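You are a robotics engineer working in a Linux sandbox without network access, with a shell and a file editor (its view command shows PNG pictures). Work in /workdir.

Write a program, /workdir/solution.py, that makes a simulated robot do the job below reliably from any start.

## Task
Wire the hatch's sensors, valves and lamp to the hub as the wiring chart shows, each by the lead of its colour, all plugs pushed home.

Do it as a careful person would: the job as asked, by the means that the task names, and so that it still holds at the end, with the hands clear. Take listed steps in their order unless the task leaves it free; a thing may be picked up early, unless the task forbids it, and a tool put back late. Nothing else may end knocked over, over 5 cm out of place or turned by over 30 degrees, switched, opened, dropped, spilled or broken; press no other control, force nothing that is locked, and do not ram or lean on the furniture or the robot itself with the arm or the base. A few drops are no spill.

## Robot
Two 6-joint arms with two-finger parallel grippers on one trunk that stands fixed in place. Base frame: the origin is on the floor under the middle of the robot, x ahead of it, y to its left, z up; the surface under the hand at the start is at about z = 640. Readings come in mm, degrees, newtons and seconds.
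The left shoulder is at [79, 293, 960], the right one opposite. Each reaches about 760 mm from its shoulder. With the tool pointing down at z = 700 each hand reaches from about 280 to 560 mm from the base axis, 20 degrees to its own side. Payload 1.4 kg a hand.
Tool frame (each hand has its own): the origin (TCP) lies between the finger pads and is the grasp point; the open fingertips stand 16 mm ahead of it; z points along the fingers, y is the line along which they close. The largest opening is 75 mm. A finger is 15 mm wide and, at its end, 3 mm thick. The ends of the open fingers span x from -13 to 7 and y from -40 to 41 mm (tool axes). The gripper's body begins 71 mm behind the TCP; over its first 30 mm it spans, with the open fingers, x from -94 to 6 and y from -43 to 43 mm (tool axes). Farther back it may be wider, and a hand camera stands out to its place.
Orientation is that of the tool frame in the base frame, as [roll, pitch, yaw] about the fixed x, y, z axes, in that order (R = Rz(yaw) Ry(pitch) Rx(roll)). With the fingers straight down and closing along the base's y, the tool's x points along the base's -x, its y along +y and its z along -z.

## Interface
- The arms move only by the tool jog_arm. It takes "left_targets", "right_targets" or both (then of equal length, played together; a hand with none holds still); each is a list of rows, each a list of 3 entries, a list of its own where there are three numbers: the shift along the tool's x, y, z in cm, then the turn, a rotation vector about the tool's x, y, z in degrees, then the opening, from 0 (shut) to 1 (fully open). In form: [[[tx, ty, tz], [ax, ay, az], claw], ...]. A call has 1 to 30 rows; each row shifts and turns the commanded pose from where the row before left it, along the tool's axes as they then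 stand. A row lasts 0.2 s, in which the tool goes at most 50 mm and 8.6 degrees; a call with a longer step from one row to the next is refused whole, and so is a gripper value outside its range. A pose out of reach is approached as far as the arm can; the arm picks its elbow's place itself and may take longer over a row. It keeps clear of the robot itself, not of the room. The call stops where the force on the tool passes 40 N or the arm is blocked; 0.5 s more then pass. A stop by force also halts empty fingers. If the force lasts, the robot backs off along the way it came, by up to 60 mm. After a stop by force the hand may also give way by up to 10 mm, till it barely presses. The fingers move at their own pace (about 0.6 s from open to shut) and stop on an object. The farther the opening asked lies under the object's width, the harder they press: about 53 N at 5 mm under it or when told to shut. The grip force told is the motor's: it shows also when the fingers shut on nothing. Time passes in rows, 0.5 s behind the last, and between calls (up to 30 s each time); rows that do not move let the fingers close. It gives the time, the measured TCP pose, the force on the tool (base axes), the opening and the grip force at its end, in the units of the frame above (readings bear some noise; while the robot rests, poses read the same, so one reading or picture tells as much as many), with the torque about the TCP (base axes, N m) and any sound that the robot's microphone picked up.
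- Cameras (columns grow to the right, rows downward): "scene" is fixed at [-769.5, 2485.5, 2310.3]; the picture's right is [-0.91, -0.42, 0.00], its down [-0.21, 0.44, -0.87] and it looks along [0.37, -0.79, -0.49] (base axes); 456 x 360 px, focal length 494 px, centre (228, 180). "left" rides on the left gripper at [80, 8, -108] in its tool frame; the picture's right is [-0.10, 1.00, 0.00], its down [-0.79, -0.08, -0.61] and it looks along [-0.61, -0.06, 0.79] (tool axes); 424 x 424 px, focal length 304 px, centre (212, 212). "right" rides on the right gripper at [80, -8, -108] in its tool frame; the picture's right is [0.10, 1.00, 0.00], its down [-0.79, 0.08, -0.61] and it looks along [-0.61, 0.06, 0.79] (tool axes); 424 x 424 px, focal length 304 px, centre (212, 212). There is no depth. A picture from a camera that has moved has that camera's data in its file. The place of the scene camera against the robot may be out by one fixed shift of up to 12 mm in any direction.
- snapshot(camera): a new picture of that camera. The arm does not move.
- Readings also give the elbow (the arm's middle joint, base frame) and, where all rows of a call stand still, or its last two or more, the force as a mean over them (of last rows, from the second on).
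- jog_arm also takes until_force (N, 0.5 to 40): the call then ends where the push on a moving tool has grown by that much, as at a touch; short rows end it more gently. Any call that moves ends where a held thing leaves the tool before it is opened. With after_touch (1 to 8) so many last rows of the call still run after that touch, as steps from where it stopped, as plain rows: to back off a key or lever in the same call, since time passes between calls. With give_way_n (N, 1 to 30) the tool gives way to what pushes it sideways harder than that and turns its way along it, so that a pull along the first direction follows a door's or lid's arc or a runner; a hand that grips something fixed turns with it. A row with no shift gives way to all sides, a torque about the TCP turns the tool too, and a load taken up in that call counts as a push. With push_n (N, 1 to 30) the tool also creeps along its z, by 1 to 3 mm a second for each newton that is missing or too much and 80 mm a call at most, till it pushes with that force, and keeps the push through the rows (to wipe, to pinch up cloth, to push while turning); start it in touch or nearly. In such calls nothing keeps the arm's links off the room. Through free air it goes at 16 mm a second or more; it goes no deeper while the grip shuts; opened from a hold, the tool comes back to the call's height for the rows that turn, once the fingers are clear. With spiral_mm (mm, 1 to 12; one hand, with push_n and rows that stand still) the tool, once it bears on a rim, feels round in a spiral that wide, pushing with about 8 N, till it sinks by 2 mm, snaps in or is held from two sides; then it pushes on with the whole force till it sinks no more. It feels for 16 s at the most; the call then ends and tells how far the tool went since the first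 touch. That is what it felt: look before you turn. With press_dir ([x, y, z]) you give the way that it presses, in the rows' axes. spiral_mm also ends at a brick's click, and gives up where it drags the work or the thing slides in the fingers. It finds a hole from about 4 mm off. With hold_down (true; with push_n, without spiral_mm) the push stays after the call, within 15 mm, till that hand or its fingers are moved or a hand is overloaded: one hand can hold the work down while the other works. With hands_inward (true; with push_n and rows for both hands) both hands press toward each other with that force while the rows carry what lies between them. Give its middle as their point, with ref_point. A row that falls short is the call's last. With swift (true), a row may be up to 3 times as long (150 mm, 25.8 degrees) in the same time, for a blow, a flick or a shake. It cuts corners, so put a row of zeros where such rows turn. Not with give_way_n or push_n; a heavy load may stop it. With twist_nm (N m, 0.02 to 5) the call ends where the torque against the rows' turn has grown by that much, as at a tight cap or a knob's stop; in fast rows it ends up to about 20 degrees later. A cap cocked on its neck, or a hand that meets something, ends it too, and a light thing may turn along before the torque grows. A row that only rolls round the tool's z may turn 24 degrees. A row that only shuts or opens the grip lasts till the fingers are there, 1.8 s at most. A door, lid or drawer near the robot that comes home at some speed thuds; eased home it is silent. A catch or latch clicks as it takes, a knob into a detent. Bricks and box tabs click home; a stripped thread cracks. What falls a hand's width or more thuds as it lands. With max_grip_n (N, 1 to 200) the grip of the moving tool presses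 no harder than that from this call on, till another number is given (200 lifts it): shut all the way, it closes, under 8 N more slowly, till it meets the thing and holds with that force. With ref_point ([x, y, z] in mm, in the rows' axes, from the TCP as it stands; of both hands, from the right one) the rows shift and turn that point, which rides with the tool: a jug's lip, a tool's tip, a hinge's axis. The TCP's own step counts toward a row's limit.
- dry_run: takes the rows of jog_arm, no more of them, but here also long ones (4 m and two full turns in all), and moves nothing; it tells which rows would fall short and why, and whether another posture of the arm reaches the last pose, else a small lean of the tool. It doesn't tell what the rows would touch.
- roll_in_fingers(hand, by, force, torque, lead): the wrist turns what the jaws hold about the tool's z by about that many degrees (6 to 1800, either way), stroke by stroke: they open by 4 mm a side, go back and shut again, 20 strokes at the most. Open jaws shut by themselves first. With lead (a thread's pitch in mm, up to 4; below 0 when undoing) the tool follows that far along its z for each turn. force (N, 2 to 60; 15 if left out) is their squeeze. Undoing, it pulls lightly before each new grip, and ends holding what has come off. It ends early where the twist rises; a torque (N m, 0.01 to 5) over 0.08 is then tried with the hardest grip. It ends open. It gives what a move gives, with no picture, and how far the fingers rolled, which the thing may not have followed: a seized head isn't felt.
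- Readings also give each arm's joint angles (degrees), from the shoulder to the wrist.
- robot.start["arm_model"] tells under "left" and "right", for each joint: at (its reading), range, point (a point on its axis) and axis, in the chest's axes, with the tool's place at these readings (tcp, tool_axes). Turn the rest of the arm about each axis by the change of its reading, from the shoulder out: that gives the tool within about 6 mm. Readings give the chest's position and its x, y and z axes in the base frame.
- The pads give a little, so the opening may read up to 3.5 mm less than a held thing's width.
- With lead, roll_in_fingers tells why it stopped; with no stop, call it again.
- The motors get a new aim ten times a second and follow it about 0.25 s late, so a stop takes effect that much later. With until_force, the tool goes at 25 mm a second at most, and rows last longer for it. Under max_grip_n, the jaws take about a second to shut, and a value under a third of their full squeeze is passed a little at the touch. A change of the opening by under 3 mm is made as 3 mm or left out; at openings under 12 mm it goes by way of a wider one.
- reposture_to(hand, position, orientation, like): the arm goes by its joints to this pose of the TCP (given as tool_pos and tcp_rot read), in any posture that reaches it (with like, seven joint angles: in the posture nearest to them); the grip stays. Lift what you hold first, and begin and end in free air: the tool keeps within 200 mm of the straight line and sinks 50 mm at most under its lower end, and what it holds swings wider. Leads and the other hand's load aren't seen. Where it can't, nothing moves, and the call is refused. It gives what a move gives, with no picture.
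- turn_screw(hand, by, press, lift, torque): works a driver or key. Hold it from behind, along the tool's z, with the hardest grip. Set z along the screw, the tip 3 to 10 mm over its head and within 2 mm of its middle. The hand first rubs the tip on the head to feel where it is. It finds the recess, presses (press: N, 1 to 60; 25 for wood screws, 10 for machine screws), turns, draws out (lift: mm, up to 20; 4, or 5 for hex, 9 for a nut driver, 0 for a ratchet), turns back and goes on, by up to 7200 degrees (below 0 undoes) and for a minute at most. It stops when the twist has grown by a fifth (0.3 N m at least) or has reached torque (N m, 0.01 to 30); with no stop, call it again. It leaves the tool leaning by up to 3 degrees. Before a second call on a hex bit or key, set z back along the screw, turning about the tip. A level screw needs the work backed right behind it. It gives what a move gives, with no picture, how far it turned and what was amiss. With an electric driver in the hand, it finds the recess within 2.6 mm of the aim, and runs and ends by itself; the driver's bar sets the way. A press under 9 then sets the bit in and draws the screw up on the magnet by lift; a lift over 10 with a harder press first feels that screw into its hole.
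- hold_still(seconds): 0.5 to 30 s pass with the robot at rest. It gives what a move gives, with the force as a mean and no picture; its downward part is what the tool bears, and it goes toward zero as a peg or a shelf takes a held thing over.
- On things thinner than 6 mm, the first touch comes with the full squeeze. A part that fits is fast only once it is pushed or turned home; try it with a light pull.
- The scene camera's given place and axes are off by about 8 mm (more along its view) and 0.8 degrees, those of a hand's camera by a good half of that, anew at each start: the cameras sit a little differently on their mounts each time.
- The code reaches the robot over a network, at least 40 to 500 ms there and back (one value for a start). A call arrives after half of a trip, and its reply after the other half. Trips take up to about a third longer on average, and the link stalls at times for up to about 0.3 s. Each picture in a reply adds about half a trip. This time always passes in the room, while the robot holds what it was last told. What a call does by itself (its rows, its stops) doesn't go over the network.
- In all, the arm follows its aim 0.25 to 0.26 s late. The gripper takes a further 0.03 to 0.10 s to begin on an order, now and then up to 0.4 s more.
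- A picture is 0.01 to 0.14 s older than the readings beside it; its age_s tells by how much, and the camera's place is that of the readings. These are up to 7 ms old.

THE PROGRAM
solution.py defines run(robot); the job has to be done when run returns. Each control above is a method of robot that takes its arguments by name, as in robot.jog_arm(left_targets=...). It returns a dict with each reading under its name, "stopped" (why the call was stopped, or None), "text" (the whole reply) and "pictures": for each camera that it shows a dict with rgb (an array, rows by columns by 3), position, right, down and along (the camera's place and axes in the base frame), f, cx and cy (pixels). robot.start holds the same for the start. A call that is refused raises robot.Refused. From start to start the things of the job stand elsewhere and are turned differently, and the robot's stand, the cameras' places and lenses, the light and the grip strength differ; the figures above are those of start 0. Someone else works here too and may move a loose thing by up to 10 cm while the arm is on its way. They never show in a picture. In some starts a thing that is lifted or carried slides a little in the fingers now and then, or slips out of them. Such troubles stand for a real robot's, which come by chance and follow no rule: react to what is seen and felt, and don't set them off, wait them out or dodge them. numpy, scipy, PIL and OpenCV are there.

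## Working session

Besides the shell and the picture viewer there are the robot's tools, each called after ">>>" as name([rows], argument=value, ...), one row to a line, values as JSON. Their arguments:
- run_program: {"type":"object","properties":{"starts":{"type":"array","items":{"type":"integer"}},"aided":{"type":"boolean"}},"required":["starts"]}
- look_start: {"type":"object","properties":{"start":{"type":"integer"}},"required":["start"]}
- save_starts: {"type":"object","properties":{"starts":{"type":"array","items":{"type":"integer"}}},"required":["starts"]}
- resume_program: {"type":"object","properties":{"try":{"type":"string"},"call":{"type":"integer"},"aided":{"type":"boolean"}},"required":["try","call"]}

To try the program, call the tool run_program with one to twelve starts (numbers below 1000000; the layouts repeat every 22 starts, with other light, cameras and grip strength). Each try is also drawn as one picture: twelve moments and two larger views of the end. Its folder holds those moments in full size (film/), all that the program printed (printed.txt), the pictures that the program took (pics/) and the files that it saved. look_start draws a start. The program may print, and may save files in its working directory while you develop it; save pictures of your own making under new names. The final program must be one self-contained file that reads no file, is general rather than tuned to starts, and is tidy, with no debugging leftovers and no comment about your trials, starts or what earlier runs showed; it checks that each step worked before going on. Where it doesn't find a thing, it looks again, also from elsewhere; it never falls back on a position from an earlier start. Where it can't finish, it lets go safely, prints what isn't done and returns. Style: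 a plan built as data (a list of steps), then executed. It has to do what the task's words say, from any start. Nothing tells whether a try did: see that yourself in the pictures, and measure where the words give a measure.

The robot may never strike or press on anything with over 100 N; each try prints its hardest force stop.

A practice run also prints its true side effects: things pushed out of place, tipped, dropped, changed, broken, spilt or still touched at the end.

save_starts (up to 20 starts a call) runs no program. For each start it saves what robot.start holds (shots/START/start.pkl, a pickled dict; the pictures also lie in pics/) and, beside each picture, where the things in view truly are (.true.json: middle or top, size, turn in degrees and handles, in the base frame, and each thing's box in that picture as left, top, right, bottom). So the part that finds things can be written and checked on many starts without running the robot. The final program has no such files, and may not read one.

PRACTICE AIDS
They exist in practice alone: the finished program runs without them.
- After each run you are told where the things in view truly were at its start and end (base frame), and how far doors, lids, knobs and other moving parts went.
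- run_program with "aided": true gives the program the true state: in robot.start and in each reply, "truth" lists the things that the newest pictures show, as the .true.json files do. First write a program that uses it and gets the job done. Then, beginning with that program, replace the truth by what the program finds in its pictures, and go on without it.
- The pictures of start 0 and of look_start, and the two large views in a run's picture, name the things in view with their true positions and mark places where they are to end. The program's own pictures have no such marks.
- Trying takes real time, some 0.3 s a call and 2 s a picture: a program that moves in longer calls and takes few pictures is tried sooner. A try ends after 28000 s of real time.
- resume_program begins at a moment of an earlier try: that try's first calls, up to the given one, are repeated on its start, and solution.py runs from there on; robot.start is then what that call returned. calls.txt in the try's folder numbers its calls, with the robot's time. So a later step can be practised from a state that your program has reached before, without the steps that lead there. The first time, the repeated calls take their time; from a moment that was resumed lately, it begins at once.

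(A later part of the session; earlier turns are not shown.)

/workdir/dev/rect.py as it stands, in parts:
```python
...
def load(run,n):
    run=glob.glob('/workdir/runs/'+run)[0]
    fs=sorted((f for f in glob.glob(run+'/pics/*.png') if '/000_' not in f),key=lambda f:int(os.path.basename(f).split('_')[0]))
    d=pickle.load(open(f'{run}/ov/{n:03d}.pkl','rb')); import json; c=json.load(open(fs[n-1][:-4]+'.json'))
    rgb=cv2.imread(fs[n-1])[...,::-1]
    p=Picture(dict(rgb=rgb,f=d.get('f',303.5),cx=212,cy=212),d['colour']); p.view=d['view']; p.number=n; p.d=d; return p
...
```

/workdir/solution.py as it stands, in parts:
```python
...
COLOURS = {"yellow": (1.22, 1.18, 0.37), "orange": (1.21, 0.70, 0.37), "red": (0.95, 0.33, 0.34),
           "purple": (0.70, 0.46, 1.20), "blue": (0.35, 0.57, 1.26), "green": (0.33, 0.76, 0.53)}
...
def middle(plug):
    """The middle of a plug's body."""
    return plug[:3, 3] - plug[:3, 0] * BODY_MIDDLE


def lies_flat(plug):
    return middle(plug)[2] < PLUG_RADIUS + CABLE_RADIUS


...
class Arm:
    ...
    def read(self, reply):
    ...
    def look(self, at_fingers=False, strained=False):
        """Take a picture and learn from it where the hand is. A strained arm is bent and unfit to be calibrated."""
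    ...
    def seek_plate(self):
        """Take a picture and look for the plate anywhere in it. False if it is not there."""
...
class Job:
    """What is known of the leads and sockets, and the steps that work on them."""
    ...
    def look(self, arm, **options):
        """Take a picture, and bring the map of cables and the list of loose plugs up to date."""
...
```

```bash
cd /workdir && cat > dev/t7.py <<'EOF'
import pickle,sys,os,glob,json
os.makedirs('/tmp/fk%s'%sys.argv[1],exist_ok=True); os.chdir('/tmp/fk%s'%sys.argv[1])
exec(open('/workdir/solution.py').read())
for s in sorted(map(int,os.listdir('/workdir/shots')))[int(sys.argv[1])::2]:
    class R:
        start=pickle.load(open(f'/workdir/shots/{s}/start.pkl','rb'))
        class Refused(Exception): pass
        def snapshot(s,camera): return {'pictures':s.start['pictures']}
    j=Job(R()); o=[]; ps=[]
    for a in j.arms:
        if not a.seek_plate(): o.append('MISS'); continue
        j.loose={c:[] for c in COLOURS}; j.look(a); L=open('log.txt').read().split('share ')[-1].split()
        ps.append((a.told_pose@inv(a.pose))[:3,3]); P=sum(j.loose.values(),[])
        o.append('%s/%s %d%s'%(L[0],L[2],len(P),''.join(' PERCH%d'%middle(p)[2] for p in P if not lies_flat(p))))
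    print(s,*o,'d%.0f'%abs(ps[0]-ps[1])[1] if len(ps)==2 else '',end=' | ')
EOF
time (python3 dev/t7.py 0 > /tmp/a & python3 dev/t7.py 1 > /tmp/b; wait); cat /tmp/a /tmp/b
```

```text
0 0.99/314 5 0.94/272 4 d4 | 2 0.97/231 5 0.92/265 5 d10 | 4 0.99/264 5 0.92/355 2 d22 | 6 0.95/249 5 0.96/199 6 d22 | 8 0.97/287 5 0.95/300 5 d0 | 10 0.97/274 6 0.95/300 7 d14 | 12 0.98/247 5 0.93/244 6 d7 | 14 0.96/260 5 0.93/315 5 d9 | 16 0.96/265 6 0.91/375 3 d9 | 18 0.97/260 5 0.96/225 6 d14 | 35 0.99/314 4 0.96/346 3 d12 | 57 0.99/338 5 0.96/336 3 d7 | 1002 0.96/207 6 0.91/280 7 d11 | 1004 0.93/246 6 0.93/377 5 d12 | 1006 0.94/257 6 0.94/315 3 d13 | 1008 0.97/306 6 0.97/212 6 d14 | 1010 0.97/321 6 0.97/348 10 d7 | 1012 0.95/273 4 0.96/331 8 d6 | 1014 0.99/212 5 0.93/322 6 d19 | 1016 0.95/268 6 0.91/360 4 d31 | 1018 0.92/290 6 0.97/174 6 d24 | 1020 0.97/345 5 0.95/370 9 d6 | 1022 0.99/247 5 0.97/331 10 d12 | 1024 0.97/280 6 0.92/279 5 d16 | 1026 0.98/236 5 0.94/371 3 d6 | 1028 0.96/267 5 0.94/374 6 d3 | 1030 0.97/294 5 0.96/305 7 d14 | 1032 0.98/299 6 0.92/363 2 d9 | 1034 0.96/319 5 0.93/280 4 d0 | 1036 0.98/286 6 0.91/298 6 d14 | 1 0.95/295 6 0.92/381 7 d34 | 3 0.95/242 6 0.95/354 6 d28 | 5 0.95/265 6 0.97/343 10 d6 | 7 0.98/239 5 0.93/232 6 d10 | 9 0.97/331 5 0.94/335 8 d37 | 11 0.94/369 9 0.94/263 7 d37 | 13 0.97/358 5 0.96/331 4 d11 | 15 0.96/225 6 0.96/354 4 d9 | 17 0.98/332 4 0.94/358 6 d26 | 19 0.96/271 6 0.93/233 6 d42 | 48 0.95/273 6 0.94/397 4 d34 | 1001 0.95/332 4 0.94/280 7 d8 | 1003 0.97/322 3 0.92/371 7 d14 | 1005 0.98/268 5 0.95/378 5 d8 | 1007 0.98/338 3 0.95/276 4 d32 | 1009 0.95/258 5 0.98/172 5 d36 | 1011 0.94/307 3 0.95/270 5 d11 | 1013 0.99/261 6 0.97/316 3 d19 | 1015 0.98/197 6 0.97/303 8 d19 | 1017 0.97/293 6 0.95/344 8 d10 | 1019 0.97/269 4 0.95/289 6 d9 | 1021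 0.96/283 6 0.93/264 6 d36 | 1023 0.94/287 5 0.97/326 9 d20 | 1025 0.98/319 5 0.96/370 4 d7 | 1027 0.98/262 5 0.97/407 8 d10 | 1029 0.98/297 5 0.98/306 4 d27 | 1031 0.96/293 6 MISS  | 1033 0.95/285 3 0.96/298 5 d12 | 1035 0.95/257 6 0.98/357 10 d36 | 1037 0.97/148 6 0.97/267 4 d10 | 
real	3m26.201s
user	6m32.027s
sys	0m6.858s
```

>>> run_program(starts=[1031,50016,120021,230022,340023,450024,560025,670026,780027,890028,999029,44021], aided=false)

```text
start 1031: the program ran to its end; ended at 707 s after 415 calls; force stops 0; side effects: none; picture: runs/021_start1031/film.png
truly, at the start (base frame, mm): yellow lead middle [376.0, 142.0, 650.0]; yellow plug middle [371.0, 388.0, 654.0], turned -179.0 degrees; green lead middle [267.0, 210.0, 650.0]; green plug middle [262.0, 456.0, 654.0], turned -178.0 degrees; orange lead middle [448.0, 143.0, 650.0]; orange plug middle [443.0, 389.0, 654.0], turned -179.0 degrees; blue lead middle [339.0, 211.0, 650.0]; blue plug middle [334.0, 458.0, 654.0], turned -175.0 degrees; purple lead middle [411.0, 212.0, 650.0]; purple plug middle [406.0, 459.0, 654.0], turned -179.0 degrees; red lead middle [304.0, 140.0, 650.0]; red plug middle [299.0, 387.0, 654.0], turned 0.0 degrees; hatch wiring plate middle [412.0, 177.0, 686.0], turned -89.0 degrees
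truly, at the end (base frame, mm): yellow lead middle [389.0, 320.0, 661.0]; yellow plug middle [501.0, 229.0, 682.0], turned -88.0 degrees; green lead middle [380.0, 281.0, 665.0]; green plug middle [502.0, 162.0, 682.0], turned -93.0 degrees; orange lead middle [380.0, 266.0, 663.0]; orange plug middle [500.0, 263.0, 682.0], turned -90.0 degrees; blue lead middle [375.0, 55.0, 661.0]; blue plug middle [503.0, 94.0, 682.0], turned -88.0 degrees; blue plug middle [504.0, 23.0, 682.0], turned -165.0 degrees; purple lead middle [391.0, 99.0, 660.0]; purple plug middle [501.0, 196.0, 682.0], turned -88.0 degrees; purple plug middle [505.0, -41.0, 682.0], turned -110.0 degrees; red lead middle [385.0, 7.0, 663.0]; red plug middle [502.0, 127.0, 681.0], turned 86.0 degrees; red plug middle [506.0, -106.0, 682.0], turned 93.0 degrees; hatch wiring plate middle [412.0, 177.0, 686.0], turned -89.0 degrees
All leads are plugged in as the chart shows.

start 50016: the program ran to its end; ended at 661 s after 436 calls; force stops 0; side effects: none; picture: runs/021_start50016/film.png
truly, at the start (base frame, mm): yellow lead middle [411.0, -54.0, 650.0]; yellow plug middle [407.0, 193.0, 654.0], turned -179.0 degrees; yellow plug middle [413.0, -301.0, 654.0], turned -176.0 degrees; green lead middle [302.0, 14.0, 650.0]; green plug middle [298.0, 261.0, 654.0], turned -178.0 degrees; green plug middle [304.0, -232.0, 654.0], turned -178.0 degrees; orange lead middle [483.0, -53.0, 650.0]; orange plug middle [479.0, 194.0, 654.0], turned -179.0 degrees; orange plug middle [485.0, -300.0, 654.0], turned -176.0 degrees; blue lead middle [374.0, 15.0, 650.0]; blue plug middle [370.0, 262.0, 654.0], turned -175.0 degrees; blue plug middle [376.0, -231.0, 654.0], turned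 -177.0 degrees; purple lead middle [446.0, 17.0, 650.0]; purple plug middle [442.0, 263.0, 654.0], turned -179.0 degrees; purple plug middle [448.0, -230.0, 654.0], turned -176.0 degrees; red lead middle [339.0, -55.0, 650.0]
truly, at the end (base frame, mm): yellow lead middle [426.0, 124.0, 661.0]; yellow plug middle [536.0, 33.0, 682.0], turned 92.0 degrees; green lead middle [415.0, 84.0, 665.0]; green plug middle [533.0, 202.0, 682.0], turned 56.0 degrees; green plug middle [537.0, -34.0, 682.0], turned -91.0 degrees; orange lead middle [416.0, 69.0, 663.0]; orange plug middle [534.0, 138.0, 682.0], turned -10.0 degrees; orange plug middle [535.0, 67.0, 682.0], turned -90.0 degrees; blue lead middle [410.0, -147.0, 664.0]; blue plug middle [538.0, -102.0, 682.0], turned 89.0 degrees; blue plug middle [539.0, -173.0, 682.0], turned 93.0 degrees; purple lead middle [425.0, -98.0, 660.0]; purple plug middle [536.0, 0.0, 682.0], turned -87.0 degrees; purple plug middle [539.0, -237.0, 682.0], turned -124.0 degrees; red lead middle [420.0, -184.0, 662.0]; red plug middle [537.0, -68.0, 682.0], turned 87.0 degrees
All leads are plugged in as the chart shows.

start 120021: the program ran to its end; ended at 765 s after 485 calls; force stops 0; side effects: none; picture: runs/021_start120021/film.png
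truly, at the start (base frame, mm): yellow lead middle [412.0, -1.0, 650.0]; yellow plug middle [413.0, 246.0, 654.0], turned 180.0 degrees; yellow plug middle [409.0, -247.0, 654.0], turned -178.0 degrees; green lead middle [304.0, 70.0, 650.0]; green plug middle [301.0, -176.0, 654.0], turned -179.0 degrees; orange lead middle [484.0, -1.0, 650.0]; orange plug middle [485.0, 245.0, 654.0], turned 180.0 degrees; orange plug middle [481.0, -248.0, 654.0], turned -178.0 degrees; blue lead middle [376.0, 70.0, 650.0]; blue plug middle [378.0, 316.0, 654.0], turned -177.0 degrees; blue plug middle [373.0, -177.0, 654.0], turned -178.0 degrees; purple lead middle [448.0, 69.0, 650.0]; purple plug middle [450.0, 316.0, 654.0], turned 180.0 degrees; purple plug middle [445.0, -178.0, 654.0], turned -178.0 degrees; red lead middle [340.0, 0.0, 650.0]; red plug middle [341.0, 247.0, 654.0], turned -1.0 degrees
truly, at the end (base frame, mm): yellow lead middle [431.0, 176.0, 661.0]; yellow plug middle [539.0, 84.0, 682.0], turned -90.0 degrees; green lead middle [420.0, 137.0, 664.0]; green plug middle [538.0, 16.0, 682.0], turned -93.0 degrees; orange lead middle [462.0, 77.0, 671.0]; orange plug middle [540.0, 188.0, 682.0], turned -75.0 degrees; orange plug middle [539.0, 118.0, 682.0], turned -90.0 degrees; blue lead middle [408.0, -87.0, 663.0]; blue plug middle [537.0, -52.0, 682.0], turned 87.0 degrees; blue plug middle [537.0, -122.0, 682.0], turned 91.0 degrees; purple lead middle [426.0, -44.0, 660.0]; purple plug middle [538.0, 50.0, 682.0], turned -89.0 degrees; purple plug middle [536.0, -187.0, 682.0], turned 131.0 degrees; red lead middle [418.0, -127.0, 661.0]; red plug middle [538.0, -18.0, 682.0], turned 87.0 degrees; red plug middle [535.0, -252.0, 682.0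], turned 90.0 degrees
All leads are plugged in as the chart shows.

start 230022: the program ran to its end; ended at 603 s after 395 calls; force stops 0; side effects: none; picture: runs/021_start230022/film.png
truly, at the start (base frame, mm): yellow lead middle [416.0, -139.0, 650.0]; yellow plug middle [418.0, 107.0, 654.0], turned 180.0 degrees; yellow plug middle [413.0, -386.0, 654.0], turned -178.0 degrees; green lead middle [309.0, -68.0, 650.0]; green plug middle [311.0, 178.0, 654.0], turned -180.0 degrees; green plug middle [305.0, -315.0, 654.0], turned -179.0 degrees; orange lead middle [488.0, -140.0, 650.0]; orange plug middle [490.0, 107.0, 654.0], turned 180.0 degrees; orange plug middle [485.0, -387.0, 654.0], turned -178.0 degrees; blue lead middle [381.0, -69.0, 650.0]; blue plug middle [383.0, 178.0, 654.0], turned -177.0 degrees; blue plug middle [377.0, -316.0, 654.0], turned -178.0 degrees; purple lead middle [453.0, -70.0, 650.0]; purple plug middle [455.0, 177.0, 654.0], turned 180.0 degrees; purple plug middle [449.0, -317.0, 654.0], turned -178.0 degrees; red lead middle [344.0, -139.0, 650.0]
truly, at the end (base frame, mm): yellow lead middle [434.0, 41.0, 660.0]; yellow plug middle [546.0, 179.0, 682.0], turned 87.0 degrees; yellow plug middle [543.0, -55.0, 682.0], turned 90.0 degrees; green lead middle [423.0, -1.0, 666.0]; green plug middle [545.0, 114.0, 682.0], turned -89.0 degrees; green plug middle [542.0, -122.0, 682.0], turned -92.0 degrees; orange lead middle [422.0, -14.0, 664.0]; orange plug middle [544.0, 49.0, 682.0], turned -87.0 degrees; orange plug middle [543.0, -21.0, 682.0], turned -92.0 degrees; blue lead middle [412.0, -230.0, 663.0]; blue plug middle [542.0, -191.0, 682.0], turned -90.0 degrees; blue plug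 middle [541.0, -261.0, 682.0], turned -112.0 degrees; purple lead middle [430.0, -182.0, 660.0]; purple plug middle [543.0, -88.0, 682.0], turned -89.0 degrees; red lead middle [421.0, -273.0, 662.0]; red plug middle [542.0, -157.0, 681.0], turned -87.0 degrees
All leads are plugged in as the chart shows.

start 340023: the program ran to its end; ended at 640 s after 422 calls; force stops 0; side effects: none; picture: runs/021_start340023/film.png
truly, at the start (base frame, mm): yellow lead middle [319.0, -14.0, 650.0]; yellow plug middle [325.0, 233.0, 654.0], turned 179.0 degrees; yellow plug middle [312.0, -261.0, 654.0], turned -179.0 degrees; green lead middle [213.0, 59.0, 650.0]; orange lead middle [391.0, -16.0, 650.0]; orange plug middle [397.0, 231.0, 654.0], turned 179.0 degrees; orange plug middle [384.0, -263.0, 654.0], turned -179.0 degrees; blue lead middle [285.0, 57.0, 650.0]; blue plug middle [291.0, 304.0, 654.0], turned -178.0 degrees; blue plug middle [278.0, -190.0, 654.0], turned -179.0 degrees; purple lead middle [357.0, 55.0, 650.0]; purple plug middle [363.0, 302.0, 654.0], turned 179.0 degrees; purple plug middle [350.0, -192.0, 654.0], turned -179.0 degrees; red lead middle [247.0, -12.0, 650.0]; hatch wiring plate middle [357.0, 20.0, 686.0], turned -91.0 degrees
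truly, at the end (base frame, mm): yellow lead middle [341.0, 162.0, 661.0]; yellow plug middle [448.0, 68.0, 682.0], turned -90.0 degrees; green lead middle [330.0, 124.0, 665.0]; green plug middle [446.0, 0.0, 682.0], turned -82.0 degrees; orange lead middle [328.0, 113.0, 663.0]; orange plug middle [450.0, 173.0, 682.0], turned 54.0 degrees; orange plug middle [449.0, 102.0, 682.0], turned -92.0 degrees; blue lead middle [315.0, -104.0, 663.0]; blue plug middle [444.0, -67.0, 682.0], turned -91.0 degrees; blue plug middle [442.0, -138.0, 682.0], turned -134.0 degrees; purple lead middle [332.0, -57.0, 661.0]; purple plug middle [447.0, 35.0, 682.0], turned -91.0 degrees; purple plug middle [441.0, -202.0, 682.0], turned -100.0 degrees; red lead middle [323.0, -147.0, 662.0]; red plug middle [445.0, -33.0, 682.0], turned 86.0 degrees; red plug middle [439.0, -267.0, 682.0], turned 91.0 degrees
All leads are plugged in as the chart shows.

start 450024: the program ran to its end; ended at 704 s after 477 calls; force stops 0; side effects: none; picture: runs/021_start450024/film.png
truly, at the start (base frame, mm): yellow lead middle [332.0, -173.0, 650.0]; yellow plug middle [350.0, 73.0, 654.0], turned 176.0 degrees; yellow plug middle [313.0, -419.0, 654.0], turned 178.0 degrees; green lead middle [229.0, -95.0, 650.0]; orange lead middle [403.0, -178.0, 650.0]; orange plug middle [421.0, 68.0, 654.0], turned 176.0 degrees; orange plug middle [384.0, -424.0, 654.0], turned 178.0 degrees; blue lead middle [301.0, -100.0, 650.0]; blue plug middle [319.0, 146.0, 654.0], turned 179.0 degrees; blue plug middle [282.0, -346.0, 654.0], turned 178.0 degrees; purple lead middle [373.0, -106.0, 650.0]; purple plug middle [391.0, 140.0, 654.0], turned 176.0 degrees; purple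 plug middle [354.0, -352.0, 654.0], turned 178.0 degrees; red lead middle [260.0, -167.0, 650.0]; red plug middle [278.0, 79.0, 654.0], turned -5.0 degrees; hatch wiring plate middle [371.0, -141.0, 686.0], turned -94.0 degrees
truly, at the end (base frame, mm): yellow lead middle [366.0, -4.0, 661.0]; yellow plug middle [482.0, 136.0, 682.0], turned 85.0 degrees; yellow plug middle [465.0, -98.0, 682.0], turned 88.0 degrees; green lead middle [349.0, -36.0, 664.0]; green plug middle [477.0, 72.0, 681.0], turned -72.0 degrees; green plug middle [461.0, -165.0, 681.0], turned -98.0 degrees; orange lead middle [349.0, -53.0, 662.0]; orange plug middle [473.0, 7.0, 682.0], turned -46.0 degrees; orange plug middle [468.0, -63.0, 682.0], turned -96.0 degrees; blue lead middle [328.0, -250.0, 660.0]; blue plug middle [456.0, -232.0, 682.0], turned -92.0 degrees; blue plug middle [451.0, -303.0, 682.0], turned -111.0 degrees; purple lead middle [343.0, -217.0, 661.0]; purple plug middle [463.0, -130.0, 681.0], turned -92.0 degrees; purple plug middle [446.0, -367.0, 682.0], turned -96.0 degrees; red lead middle [330.0, -309.0, 663.0]
All leads are plugged in as the chart shows.

start 560025: the program ran to its end; ended at 647 s after 386 calls; force stops 0; side effects: none; picture: runs/021_start560025/film.png
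truly, at the start (base frame, mm): yellow lead middle [362.0, -146.0, 650.0]; yellow plug middle [362.0, 101.0, 654.0], turned -180.0 degrees; yellow plug middle [362.0, -393.0, 654.0], turned -177.0 degrees; green lead middle [254.0, -76.0, 650.0]; green plug middle [254.0, 171.0, 654.0], turned -179.0 degrees; orange lead middle [434.0, -146.0, 650.0]; orange plug middle [434.0, 101.0, 654.0], turned -180.0 degrees; orange plug middle [434.0, -393.0, 654.0], turned -177.0 degrees; blue lead middle [327.0, -76.0, 650.0]; blue plug middle [326.0, 171.0, 654.0], turned -176.0 degrees; blue plug middle [326.0, -323.0, 654.0], turned -178.0 degrees; purple lead middle [398.0, -76.0, 650.0]; purple plug middle [398.0, 171.0, 654.0], turned -180.0 degrees; purple plug middle [398.0, -323.0, 654.0], turned -177.0 degrees; red lead middle [290.0, -146.0, 650.0]; red plug middle [290.0, 101.0, 654.0], turned 0.0 degrees
truly, at the end (base frame, mm): yellow lead middle [378.0, 33.0, 661.0]; yellow plug middle [489.0, 174.0, 682.0], turned -80.0 degrees; yellow plug middle [489.0, -60.0, 682.0], turned -89.0 degrees; green lead middle [369.0, -6.0, 665.0]; green plug middle [489.0, 109.0, 682.0], turned -53.0 degrees; green plug middle [489.0, -128.0, 682.0], turned -91.0 degrees; orange lead middle [368.0, -20.0, 663.0]; orange plug middle [489.0, 44.0, 682.0], turned -59.0 degrees; orange plug middle [489.0, -26.0, 682.0], turned -91.0 degrees; blue lead middle [360.0, -233.0, 663.0]; blue plug middle [489.0, -196.0, 682.0], turned -89.0 degrees; blue plug middle [489.0, -266.0, 682.0], turned -111.0 degrees; purple lead middle [378.0, -186.0, 660.0]; purple plug middle [489.0, -94.0, 682.0], turned -89.0 degrees; purple plug middle [489.0, -331.0, 682.0], turned -105.0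 degrees; red lead middle [370.0, -279.0, 662.0]
All leads are plugged in as the chart shows.

start 670026: the program ran to its end; ended at 619 s after 420 calls; force stops 0; side effects: none; picture: runs/021_start670026/film.png
truly, at the start (base frame, mm): yellow lead middle [330.0, -94.0, 650.0]; yellow plug middle [347.0, 152.0, 654.0], turned 176.0 degrees; yellow plug middle [312.0, -341.0, 654.0], turned 179.0 degrees; green lead middle [227.0, -17.0, 650.0]; green plug middle [245.0, 229.0, 654.0], turned 177.0 degrees; orange lead middle [402.0, -100.0, 650.0]; orange plug middle [419.0, 146.0, 654.0], turned 176.0 degrees; orange plug middle [383.0, -346.0, 654.0], turned 179.0 degrees; blue lead middle [299.0, -22.0, 650.0]; blue plug middle [316.0, 224.0, 654.0], turned 180.0 degrees; blue plug middle [281.0, -268.0, 654.0], turned 178.0 degrees; purple lead middle [371.0, -27.0, 650.0]; purple plug middle [388.0, 219.0, 654.0], turned 176.0 degrees; purple plug middle [353.0, -273.0, 654.0], turned 179.0 degrees; red lead middle [258.0, -89.0, 650.0]; red plug middle [275.0, 157.0, 654.0], turned -5.0 degrees
truly, at the end (base frame, mm): yellow lead middle [360.0, 83.0, 661.0]; yellow plug middle [479.0, 215.0, 682.0], turned 85.0 degrees; yellow plug middle [462.0, -18.0, 682.0], turned 87.0 degrees; green lead middle [346.0, 43.0, 665.0]; green plug middle [474.0, 150.0, 682.0], turned -87.0 degrees; orange lead middle [345.0, 30.0, 663.0]; orange plug middle [470.0, 86.0, 682.0], turned -76.0 degrees; orange plug middle [465.0, 16.0, 682.0], turned -95.0 degrees; blue lead middle [321.0, -184.0, 663.0]; blue plug middle [452.0, -153.0, 682.0], turned -93.0 degrees; blue plug middle [447.0, -224.0, 682.0], turned -97.0 degrees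; purple lead middle [341.0, -138.0, 661.0]; purple plug middle [443.0, -288.0, 682.0], turned 105.0 degrees; red lead middle [328.0, -227.0, 662.0]; red plug middle [455.0, -120.0, 682.0], turned 85.0 degrees; red plug middle [438.0, -353.0, 682.0], turned 86.0 degrees
All leads are plugged in as the chart shows.

start 780027: the program ran to its end; ended at 776 s after 471 calls; force stops 0; side effects: none; picture: runs/021_start780027/film.png
truly, at the start (base frame, mm): yellow lead middle [313.0, 51.0, 650.0]; yellow plug middle [315.0, 298.0, 654.0], turned 180.0 degrees; yellow plug middle [309.0, -195.0, 654.0], turned -178.0 degrees; green lead middle [205.0, 123.0, 650.0]; orange lead middle [385.0, 50.0, 650.0]; orange plug middle [387.0, 297.0, 654.0], turned 180.0 degrees; orange plug middle [381.0, -196.0, 654.0], turned -178.0 degrees; blue lead middle [278.0, 122.0, 650.0]; blue plug middle [280.0, 368.0, 654.0], turned -177.0 degrees; blue plug middle [274.0, -125.0, 654.0], turned -179.0 degrees; purple lead middle [349.0, 121.0, 650.0]; purple plug middle [352.0, 367.0, 654.0], turned 180.0 degrees; purple plug middle [346.0, -126.0, 654.0], turned -178.0 degrees; red lead middle [241.0, 52.0, 650.0]; red plug middle [243.0, 299.0, 654.0], turned -1.0 degrees; red plug middle [237.0, -195.0, 654.0], turned 180.0 degrees
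truly, at the end (base frame, mm): yellow lead middle [333.0, 227.0, 661.0]; yellow plug middle [440.0, 135.0, 682.0], turned -90.0 degrees; green lead middle [321.0, 190.0, 666.0]; green plug middle [439.0, 67.0, 683.0], turned -81.0 degrees; orange lead middle [320.0, 177.0, 663.0]; orange plug middle [440.0, 169.0, 682.0], turned -92.0 degrees; blue lead middle [309.0, -36.0, 663.0]; blue plug middle [438.0, 0.0, 682.0], turned 86.0 degrees; blue plug middle [437.0, -71.0, 682.0], turned 92.0 degrees; purple lead middle [325.0, 6.0, 660.0]; purple plug middle [440.0, 102.0, 682.0], turned -90.0 degrees; purple plug middle [436.0, -135.0, 682.0], turned 115.0 degrees; red lead middle [324.0, -59.0, 663.0]; red plug middle [439.0, 34.0, 682.0], turned 87.0 degrees; red plug middle [436.0, -200.0, 682.0], turned 90.0 degrees; hatch wiring plate middle [350.0, 86.0, 686.0], turned -91.0 degrees
All leads are plugged in as the chart shows.

start 890028: the program ran to its end; ended at 751 s after 455 calls; force stops 0; side effects: none; picture: runs/021_start890028/film.png
truly, at the start (base frame, mm): yellow lead middle [422.0, -66.0, 650.0]; yellow plug middle [414.0, 181.0, 654.0], turned -178.0 degrees; yellow plug middle [430.0, -312.0, 654.0], turned -175.0 degrees; green lead middle [312.0, 1.0, 650.0]; green plug middle [303.0, 247.0, 654.0], turned -177.0 degrees; green plug middle [320.0, -246.0, 654.0], turned -177.0 degrees; orange lead middle [494.0, -63.0, 650.0]; orange plug middle [486.0, 183.0, 654.0], turned -178.0 degrees; orange plug middle [502.0, -310.0, 654.0], turned -175.0 degrees; blue lead middle [384.0, 3.0, 650.0]; blue plug middle [375.0, 250.0, 654.0], turned -174.0 degrees; blue plug middle [392.0, -244.0, 654.0], turned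 -176.0 degrees; purple lead middle [456.0, 6.0, 650.0]; purple plug middle [447.0, 252.0, 654.0], turned -178.0 degrees; purple plug middle [464.0, -241.0, 654.0], turned -175.0 degrees; red lead middle [351.0, -68.0, 650.0]
truly, at the end (base frame, mm): yellow lead middle [433.0, 113.0, 661.0]; yellow plug middle [546.0, 24.0, 682.0], turned 93.0 degrees; green lead middle [424.0, 73.0, 665.0]; green plug middle [540.0, 193.0, 682.0], turned 65.0 degrees; green plug middle [548.0, -44.0, 681.0], turned -92.0 degrees; orange lead middle [424.0, 60.0, 663.0]; orange plug middle [542.0, 129.0, 682.0], turned -59.0 degrees; orange plug middle [545.0, 58.0, 682.0], turned -90.0 degrees; blue lead middle [423.0, -157.0, 663.0]; blue plug middle [551.0, -111.0, 682.0], turned -88.0 degrees; blue plug middle [553.0, -182.0, 682.0], turned 100.0 degrees; purple lead middle [438.0, -108.0, 661.0]; purple plug middle [547.0, -9.0, 682.0], turned -87.0 degrees; purple plug middle [555.0, -246.0, 682.0], turned -93.0 degrees; red lead middle [434.0, -199.0, 662.0]; red plug middle [549.0, -77.0, 682.0], turned 91.0 degrees
All leads are plugged in as the chart shows.

start 999029: the program ran to its end; ended at 660 s after 407 calls; force stops 0; side effects: none; picture: runs/021_start999029/film.png
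truly, at the start (base frame, mm): yellow lead middle [399.0, 81.0, 650.0]; yellow plug middle [383.0, 327.0, 654.0], turned -176.0 degrees; yellow plug middle [414.0, -166.0, 654.0], turned -174.0 degrees; green lead middle [287.0, 144.0, 650.0]; green plug middle [302.0, -103.0, 654.0], turned -175.0 degrees; orange lead middle [471.0, 85.0, 650.0]; orange plug middle [455.0, 331.0, 654.0], turned -176.0 degrees; orange plug middle [486.0, -161.0, 654.0], turned -174.0 degrees; blue lead middle [359.0, 148.0, 650.0]; blue plug middle [343.0, 394.0, 654.0], turned -173.0 degrees; blue plug middle [374.0, -98.0, 654.0], turned -174.0 degrees; purple lead middle [431.0, 153.0, 650.0]; purple plug middle [415.0, 399.0, 654.0], turned -176.0 degrees; purple plug middle [446.0, -94.0, 654.0], turned -174.0 degrees; red lead middle [327.0, 76.0, 650.0]; red plug middle [311.0, 322.0, 654.0], turned 3.0 degrees
truly, at the end (base frame, mm): yellow lead middle [404.0, 260.0, 661.0]; yellow plug middle [520.0, 174.0, 682.0], turned -86.0 degrees; green lead middle [397.0, 219.0, 665.0]; green plug middle [524.0, 106.0, 682.0], turned -89.0 degrees; orange lead middle [392.0, 217.0, 662.0]; orange plug middle [518.0, 208.0, 682.0], turned -87.0 degrees; blue lead middle [402.0, -5.0, 661.0]; blue plug middle [528.0, 38.0, 682.0], turned -86.0 degrees; blue plug middle [533.0, -32.0, 682.0], turned 115.0 degrees; purple lead middle [417.0, 39.0, 660.0]; purple plug middle [522.0, 140.0, 682.0], turned -85.0 degrees; purple plug middle [537.0, -96.0, 682.0], turned -94.0 degrees; red lead middle [414.0, -54.0, 664.0]; red plug middle [526.0, 72.0, 682.0], turned -85.0 degrees; red plug middle [541.0, -161.0, 682.0], turned -88.0 degrees; hatch wiring plate middle [434.0, 118.0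, 686.0], turned -86.0 degrees
All leads are plugged in as the chart shows.

start 44021: the program ran to its end; ended at 694 s after 489 calls; force stops 0; side effects: none; picture: runs/021_start44021/film.png
truly, at the start (base frame, mm): yellow lead middle [332.0, 56.0, 650.0]; yellow plug middle [332.0, 302.0, 654.0], turned -179.0 degrees; yellow plug middle [332.0, -191.0, 654.0], turned -177.0 degrees; green lead middle [224.0, 125.0, 650.0]; green plug middle [224.0, 372.0, 654.0], turned -179.0 degrees; green plug middle [224.0, -122.0, 654.0], turned -179.0 degrees; orange lead middle [404.0, 56.0, 650.0]; orange plug middle [404.0, 302.0, 654.0], turned -179.0 degrees; orange plug middle [404.0, -191.0, 654.0], turned -177.0 degrees; blue lead middle [296.0, 125.0, 650.0]; blue plug middle [296.0, -121.0, 654.0], turned -178.0 degrees; purple lead middle [368.0, 126.0, 650.0]; purple plug middle [368.0, 372.0, 654.0], turned -179.0 degrees; purple plug middle [368.0, -121.0, 654.0], turned -177.0 degrees; red lead middle [260.0, 55.0, 650.0]; red plug middle [259.0, 302.0, 654.0], turned 0.0 degrees
truly, at the end (base frame, mm): yellow lead middle [350.0, 232.0, 661.0]; yellow plug middle [459.0, 141.0, 682.0], turned -89.0 degrees; green lead middle [339.0, 193.0, 664.0]; green plug middle [459.0, 73.0, 681.0], turned 109.0 degrees; orange lead middle [335.0, 189.0, 662.0]; orange plug middle [459.0, 175.0, 682.0], turned -91.0 degrees; blue lead middle [330.0, -32.0, 662.0]; blue plug middle [459.0, 6.0, 682.0], turned 90.0 degrees; blue plug middle [459.0, -65.0, 681.0], turned 95.0 degrees; purple lead middle [346.0, 11.0, 660.0]; purple plug middle [459.0, 108.0, 682.0], turned -89.0 degrees; purple plug middle [459.0, -129.0, 682.0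], turned 114.0 degrees; red lead middle [339.0, -80.0, 664.0]; red plug middle [459.0, 40.0, 682.0], turned -92.0 degrees; red plug middle [459.0, -194.0, 681.0], turned -95.0 degrees; hatch wiring plate middle [369.0, 90.0, 686.0], turned -90.0 degrees
All leads are plugged in as the chart shows.
```

```bash
cd /workdir && cat > dev/odd2.sh <<'EOF'
#!/bin/bash
for r in /workdir/runs/$1*; do /workdir/dev/ev.sh $(basename $r) | sed -E 's/ <along row [^>]*\[-?[0-9]\.[0-9] -?[0-9]\.[0-9] -?[0-9]\.[0-9]\]>\+?//g; s/ E\([^)]*\)(( [0-9-]+\/-?[0-9]+){1,3}\* S-?[0-9.]+)( S-?[0-9.]+)*/ ok/; s/ <plate moved \[-?[0-2]\.[0-9] -?[0-2]\.[0-9] [^>]*> <seek plate True>//' | grep -E "==|<|E\(|RELAY" | grep -v CHART | sed -E 's/<clutter \[([0-9.]+)\]>/c\1/; s/<aside \[([^]]*)\] [0-9.]+>/a(\1)/; s/\.0//g; s/left/L/; s/right/R/' | grep -vE 'red P5 .* a\(0 14\)$| c[0-9]\.?[0-9]? ok$' | cut -c1-220; done
EOF
chmod +x dev/odd2.sh; dev/odd2.sh 021; grep -h "along row" runs/021*/log.txt | wc -l
```

```text
== 021_start1031
211 orange P1 L (35,-306,6|-90) t0 <shift [2.6 -1.3 2.4 -0 0.6 0.2]>
616 yellow P2 L (-44,-156,6|-86) t0 E(-9.8,-0.4,-0.8) ok
987 red signal lamp R (-109,-306,6|-90) t25 E(-11.4,-0.3,-1) ok
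== 021_start120021
243 RELAY orange P1 R (37,-283,6|-80) t0 True (-71,-183,6|-50)
290 orange P1 L (-74,-185,6|-53) t0 <shift [0 5.9 1.9 -0.6 0.3 -0.1]> c7 <shift [2 -3.4 -2 0.2 0.1 0.5]> ok
482 purple P3 L (-4,216,6|78) t0 c15.6 a(0 -22)
927 RELAY blue P6 L (-70,306,6|90) t0 True (-64,149,6|75) dry
988 blue P6 R (-59,148,10|60) t0 c12.2 a(0 14)
1024 blue P6 R (-74,152,6|61) t0 <propped 8.44> <TROUBLE the blue plug has shifted in the fingers>
1311 red P5 R (-107,143,6|91) t0 c10 a(0 -14)
== 021_start230022
277 purple gate valve R (-1,-236,6|-90) t0 ok <shift [5.4 2.9 2.8 -0.2 0.3 -0]>
373 RELAY purple P3 L (-1,306,6|90) t0 False (19,123,6|50)
391 purple P3 R (-1,217,6|78) t0 <shift [2 -2.9 -0.7 0.1 0.3 0]> ok
1000 red P5 R (-114,135,6|89) t0 c53.6 a(-15 14)
== 021_start340023
194 orange P1 R (36,-280,6|-80) t0 <shift [1.3 -3.1 4 0.5 0.1 -0.5]> ok
749 blue P6 L (-76,273,6|86) t0 <SLID [4.2 -1.7 -4.2]> ok
== 021_start44021
177 orange P1 L (35,-306,6|-90) t5 <shift [4.7 1 3.6 -0.2 0.7 0.2]>
777 blue P6 L (-70,271,6|86) t0 <SLID [0.5 0.2 -4.1]> E(-9.2,0.7,-2.8) ok
937 red signal lamp R (-111,-304,6|-91) t20 E(-8.8,-0.4,-0.7) <SLID [3.1 1.2 -6.8]> E(-8.5,-0.6,0.4) ok
1154 red P5 R (-119,140,6|93) t0 c46.4 a(-15 -32)
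1192 red P5 R (-85,137,6|89) t0 c42.5 a(0 32)
1227 red P5 R (-122,130,6|92) t0 c71.4 a(-15 -32)
1353 green rack sensor L (-144,305,6|90) t0 <SLID [-1 0.5 -4.2]> ok
== 021_start450024
116 orange gate sensor R (36,236,6|89) t0 <shift [5.2 -1.3 3 0.1 1 -0.1]> ok
284 purple gate valve R (-1,-236,6|-91) t0 <SLID [-1.5 -2.4 27]> <TROUBLE the purple plug has shifted in the fingers>
360 purple gate valve R (51,-255,6|18) t0 <SLID [-3.1 -0.5 23.2]> <TROUBLE the purple plug has shifted in the fingers>
420 purple gate valve R (49,-257,6|23) t0 <SLID [-2.6 1.4 5.2]> E(-8,0.2,-0.8) 17/4 24/10 27/9 30/8 29/6 E(-8.2,-0.7,-0.9) 20/7 26/9 30/12 32/11 28/6 ok
767 yellow door sensor L (-30,232,6|78) t-15 <SLID [1 -0 -3.9]> ok
903 yellow P2 R (-49,-154,6|-88) t5 c12.4 a(0 14)
== 021_start50016
839 blue P6 R (-70,273,6|85) t-5 E(-10.9,-1.1,-4.2) E(-8.6,-0.5,-0.5) ok
== 021_start560025
101 orange gate sensor R (36,236,6|89) t0 <shift [7 -2.1 2.9 -0.3 0.9 0.1]> ok
== 021_start670026
100 orange gate sensor R (35,236,6|89) t0 <shift [5.1 -4.1 4 0.2 0.8 -0.1]> ok
== 021_start780027
115 orange gate sensor L (36,236,6|90) t0 <SLID [-2 -0.1 -5.1]> ok
196 orange P1 L (35,-306,6|-90) t0 <shift [4.2 0.9 2 0 0.5 -0]>
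286 purple gate valve L (-1,-236,6|-90) t0 E(-5.3,-0.1,-0.4) 12/5 19/1* S0
1026 red P5 R (-110,134,6|90) t-5 <shift [2.9 -6.5 1.6 0.7 0.9 -0]> c62.8 a(18 0)
1067 red P5 R (-107,148,6|92) t-5 c86.2 a(18 0)
1108 red P5 R (-115,151,6|102) t-5 c57.2 a(18 -14)
1142 red P5 R (-107,159,6|105) t-5 c25.8 <shift [2.3 2.5 -2 -0 -0 -0.1]> ok
1511 green P4 L (27,-131,6|-26) t0 E(-4.8,-0.2,1.3) 18/5 20/4 22/5 23/3* S1.5 S0.5 S0.5 S1 S1 S0.5 S1 S1 S1.5 S1 S0.5 S0.5 S1.5
== 021_start890028
457 purple P3 R (-0,220,6|79) t0 <shift [1.8 -3 -0.9 0.1 0.1 0.2]> <shift [1.9 3.7 -1 -0.1 -0 -0.3]> ok
901 blue P6 R (-76,274,6|86) t0 E(-10.2,-0.7,-0.5) E(-9.7,-0.7,-1) ok
== 021_start999029
820 blue P6 L (-77,275,6|89) t0 <SLID [-1.5 0.2 -3.2]> ok
1069 red P5 L (-126,141,6|95) t-15 c69.8 a(0 -32)
48
```

```bash
cd /workdir && cat final.sh && ./final.sh && wc solution.py && awk 'length>120' solution.py | head && grep -n "note(\|DBG\|open(\|#D" solution.py | head; python3 -m pyflakes solution.py 2>&1 | head; ls
```

```text
#!/bin/sh
cd /workdir; cat src/a_head.py src/b_vision.py src/c_arm.py src/d_job.py src/e_run.py | grep -v '#D$' > solution.py; python -m py_compile solution.py
 1529  9173 77164 solution.py
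python3.13: No module named pyflakes
__pycache__
build.sh
dev
final.sh
pics
runs
shots
solution.py
src
src_010
src_011
src_012
src_015
src_017
start0
```

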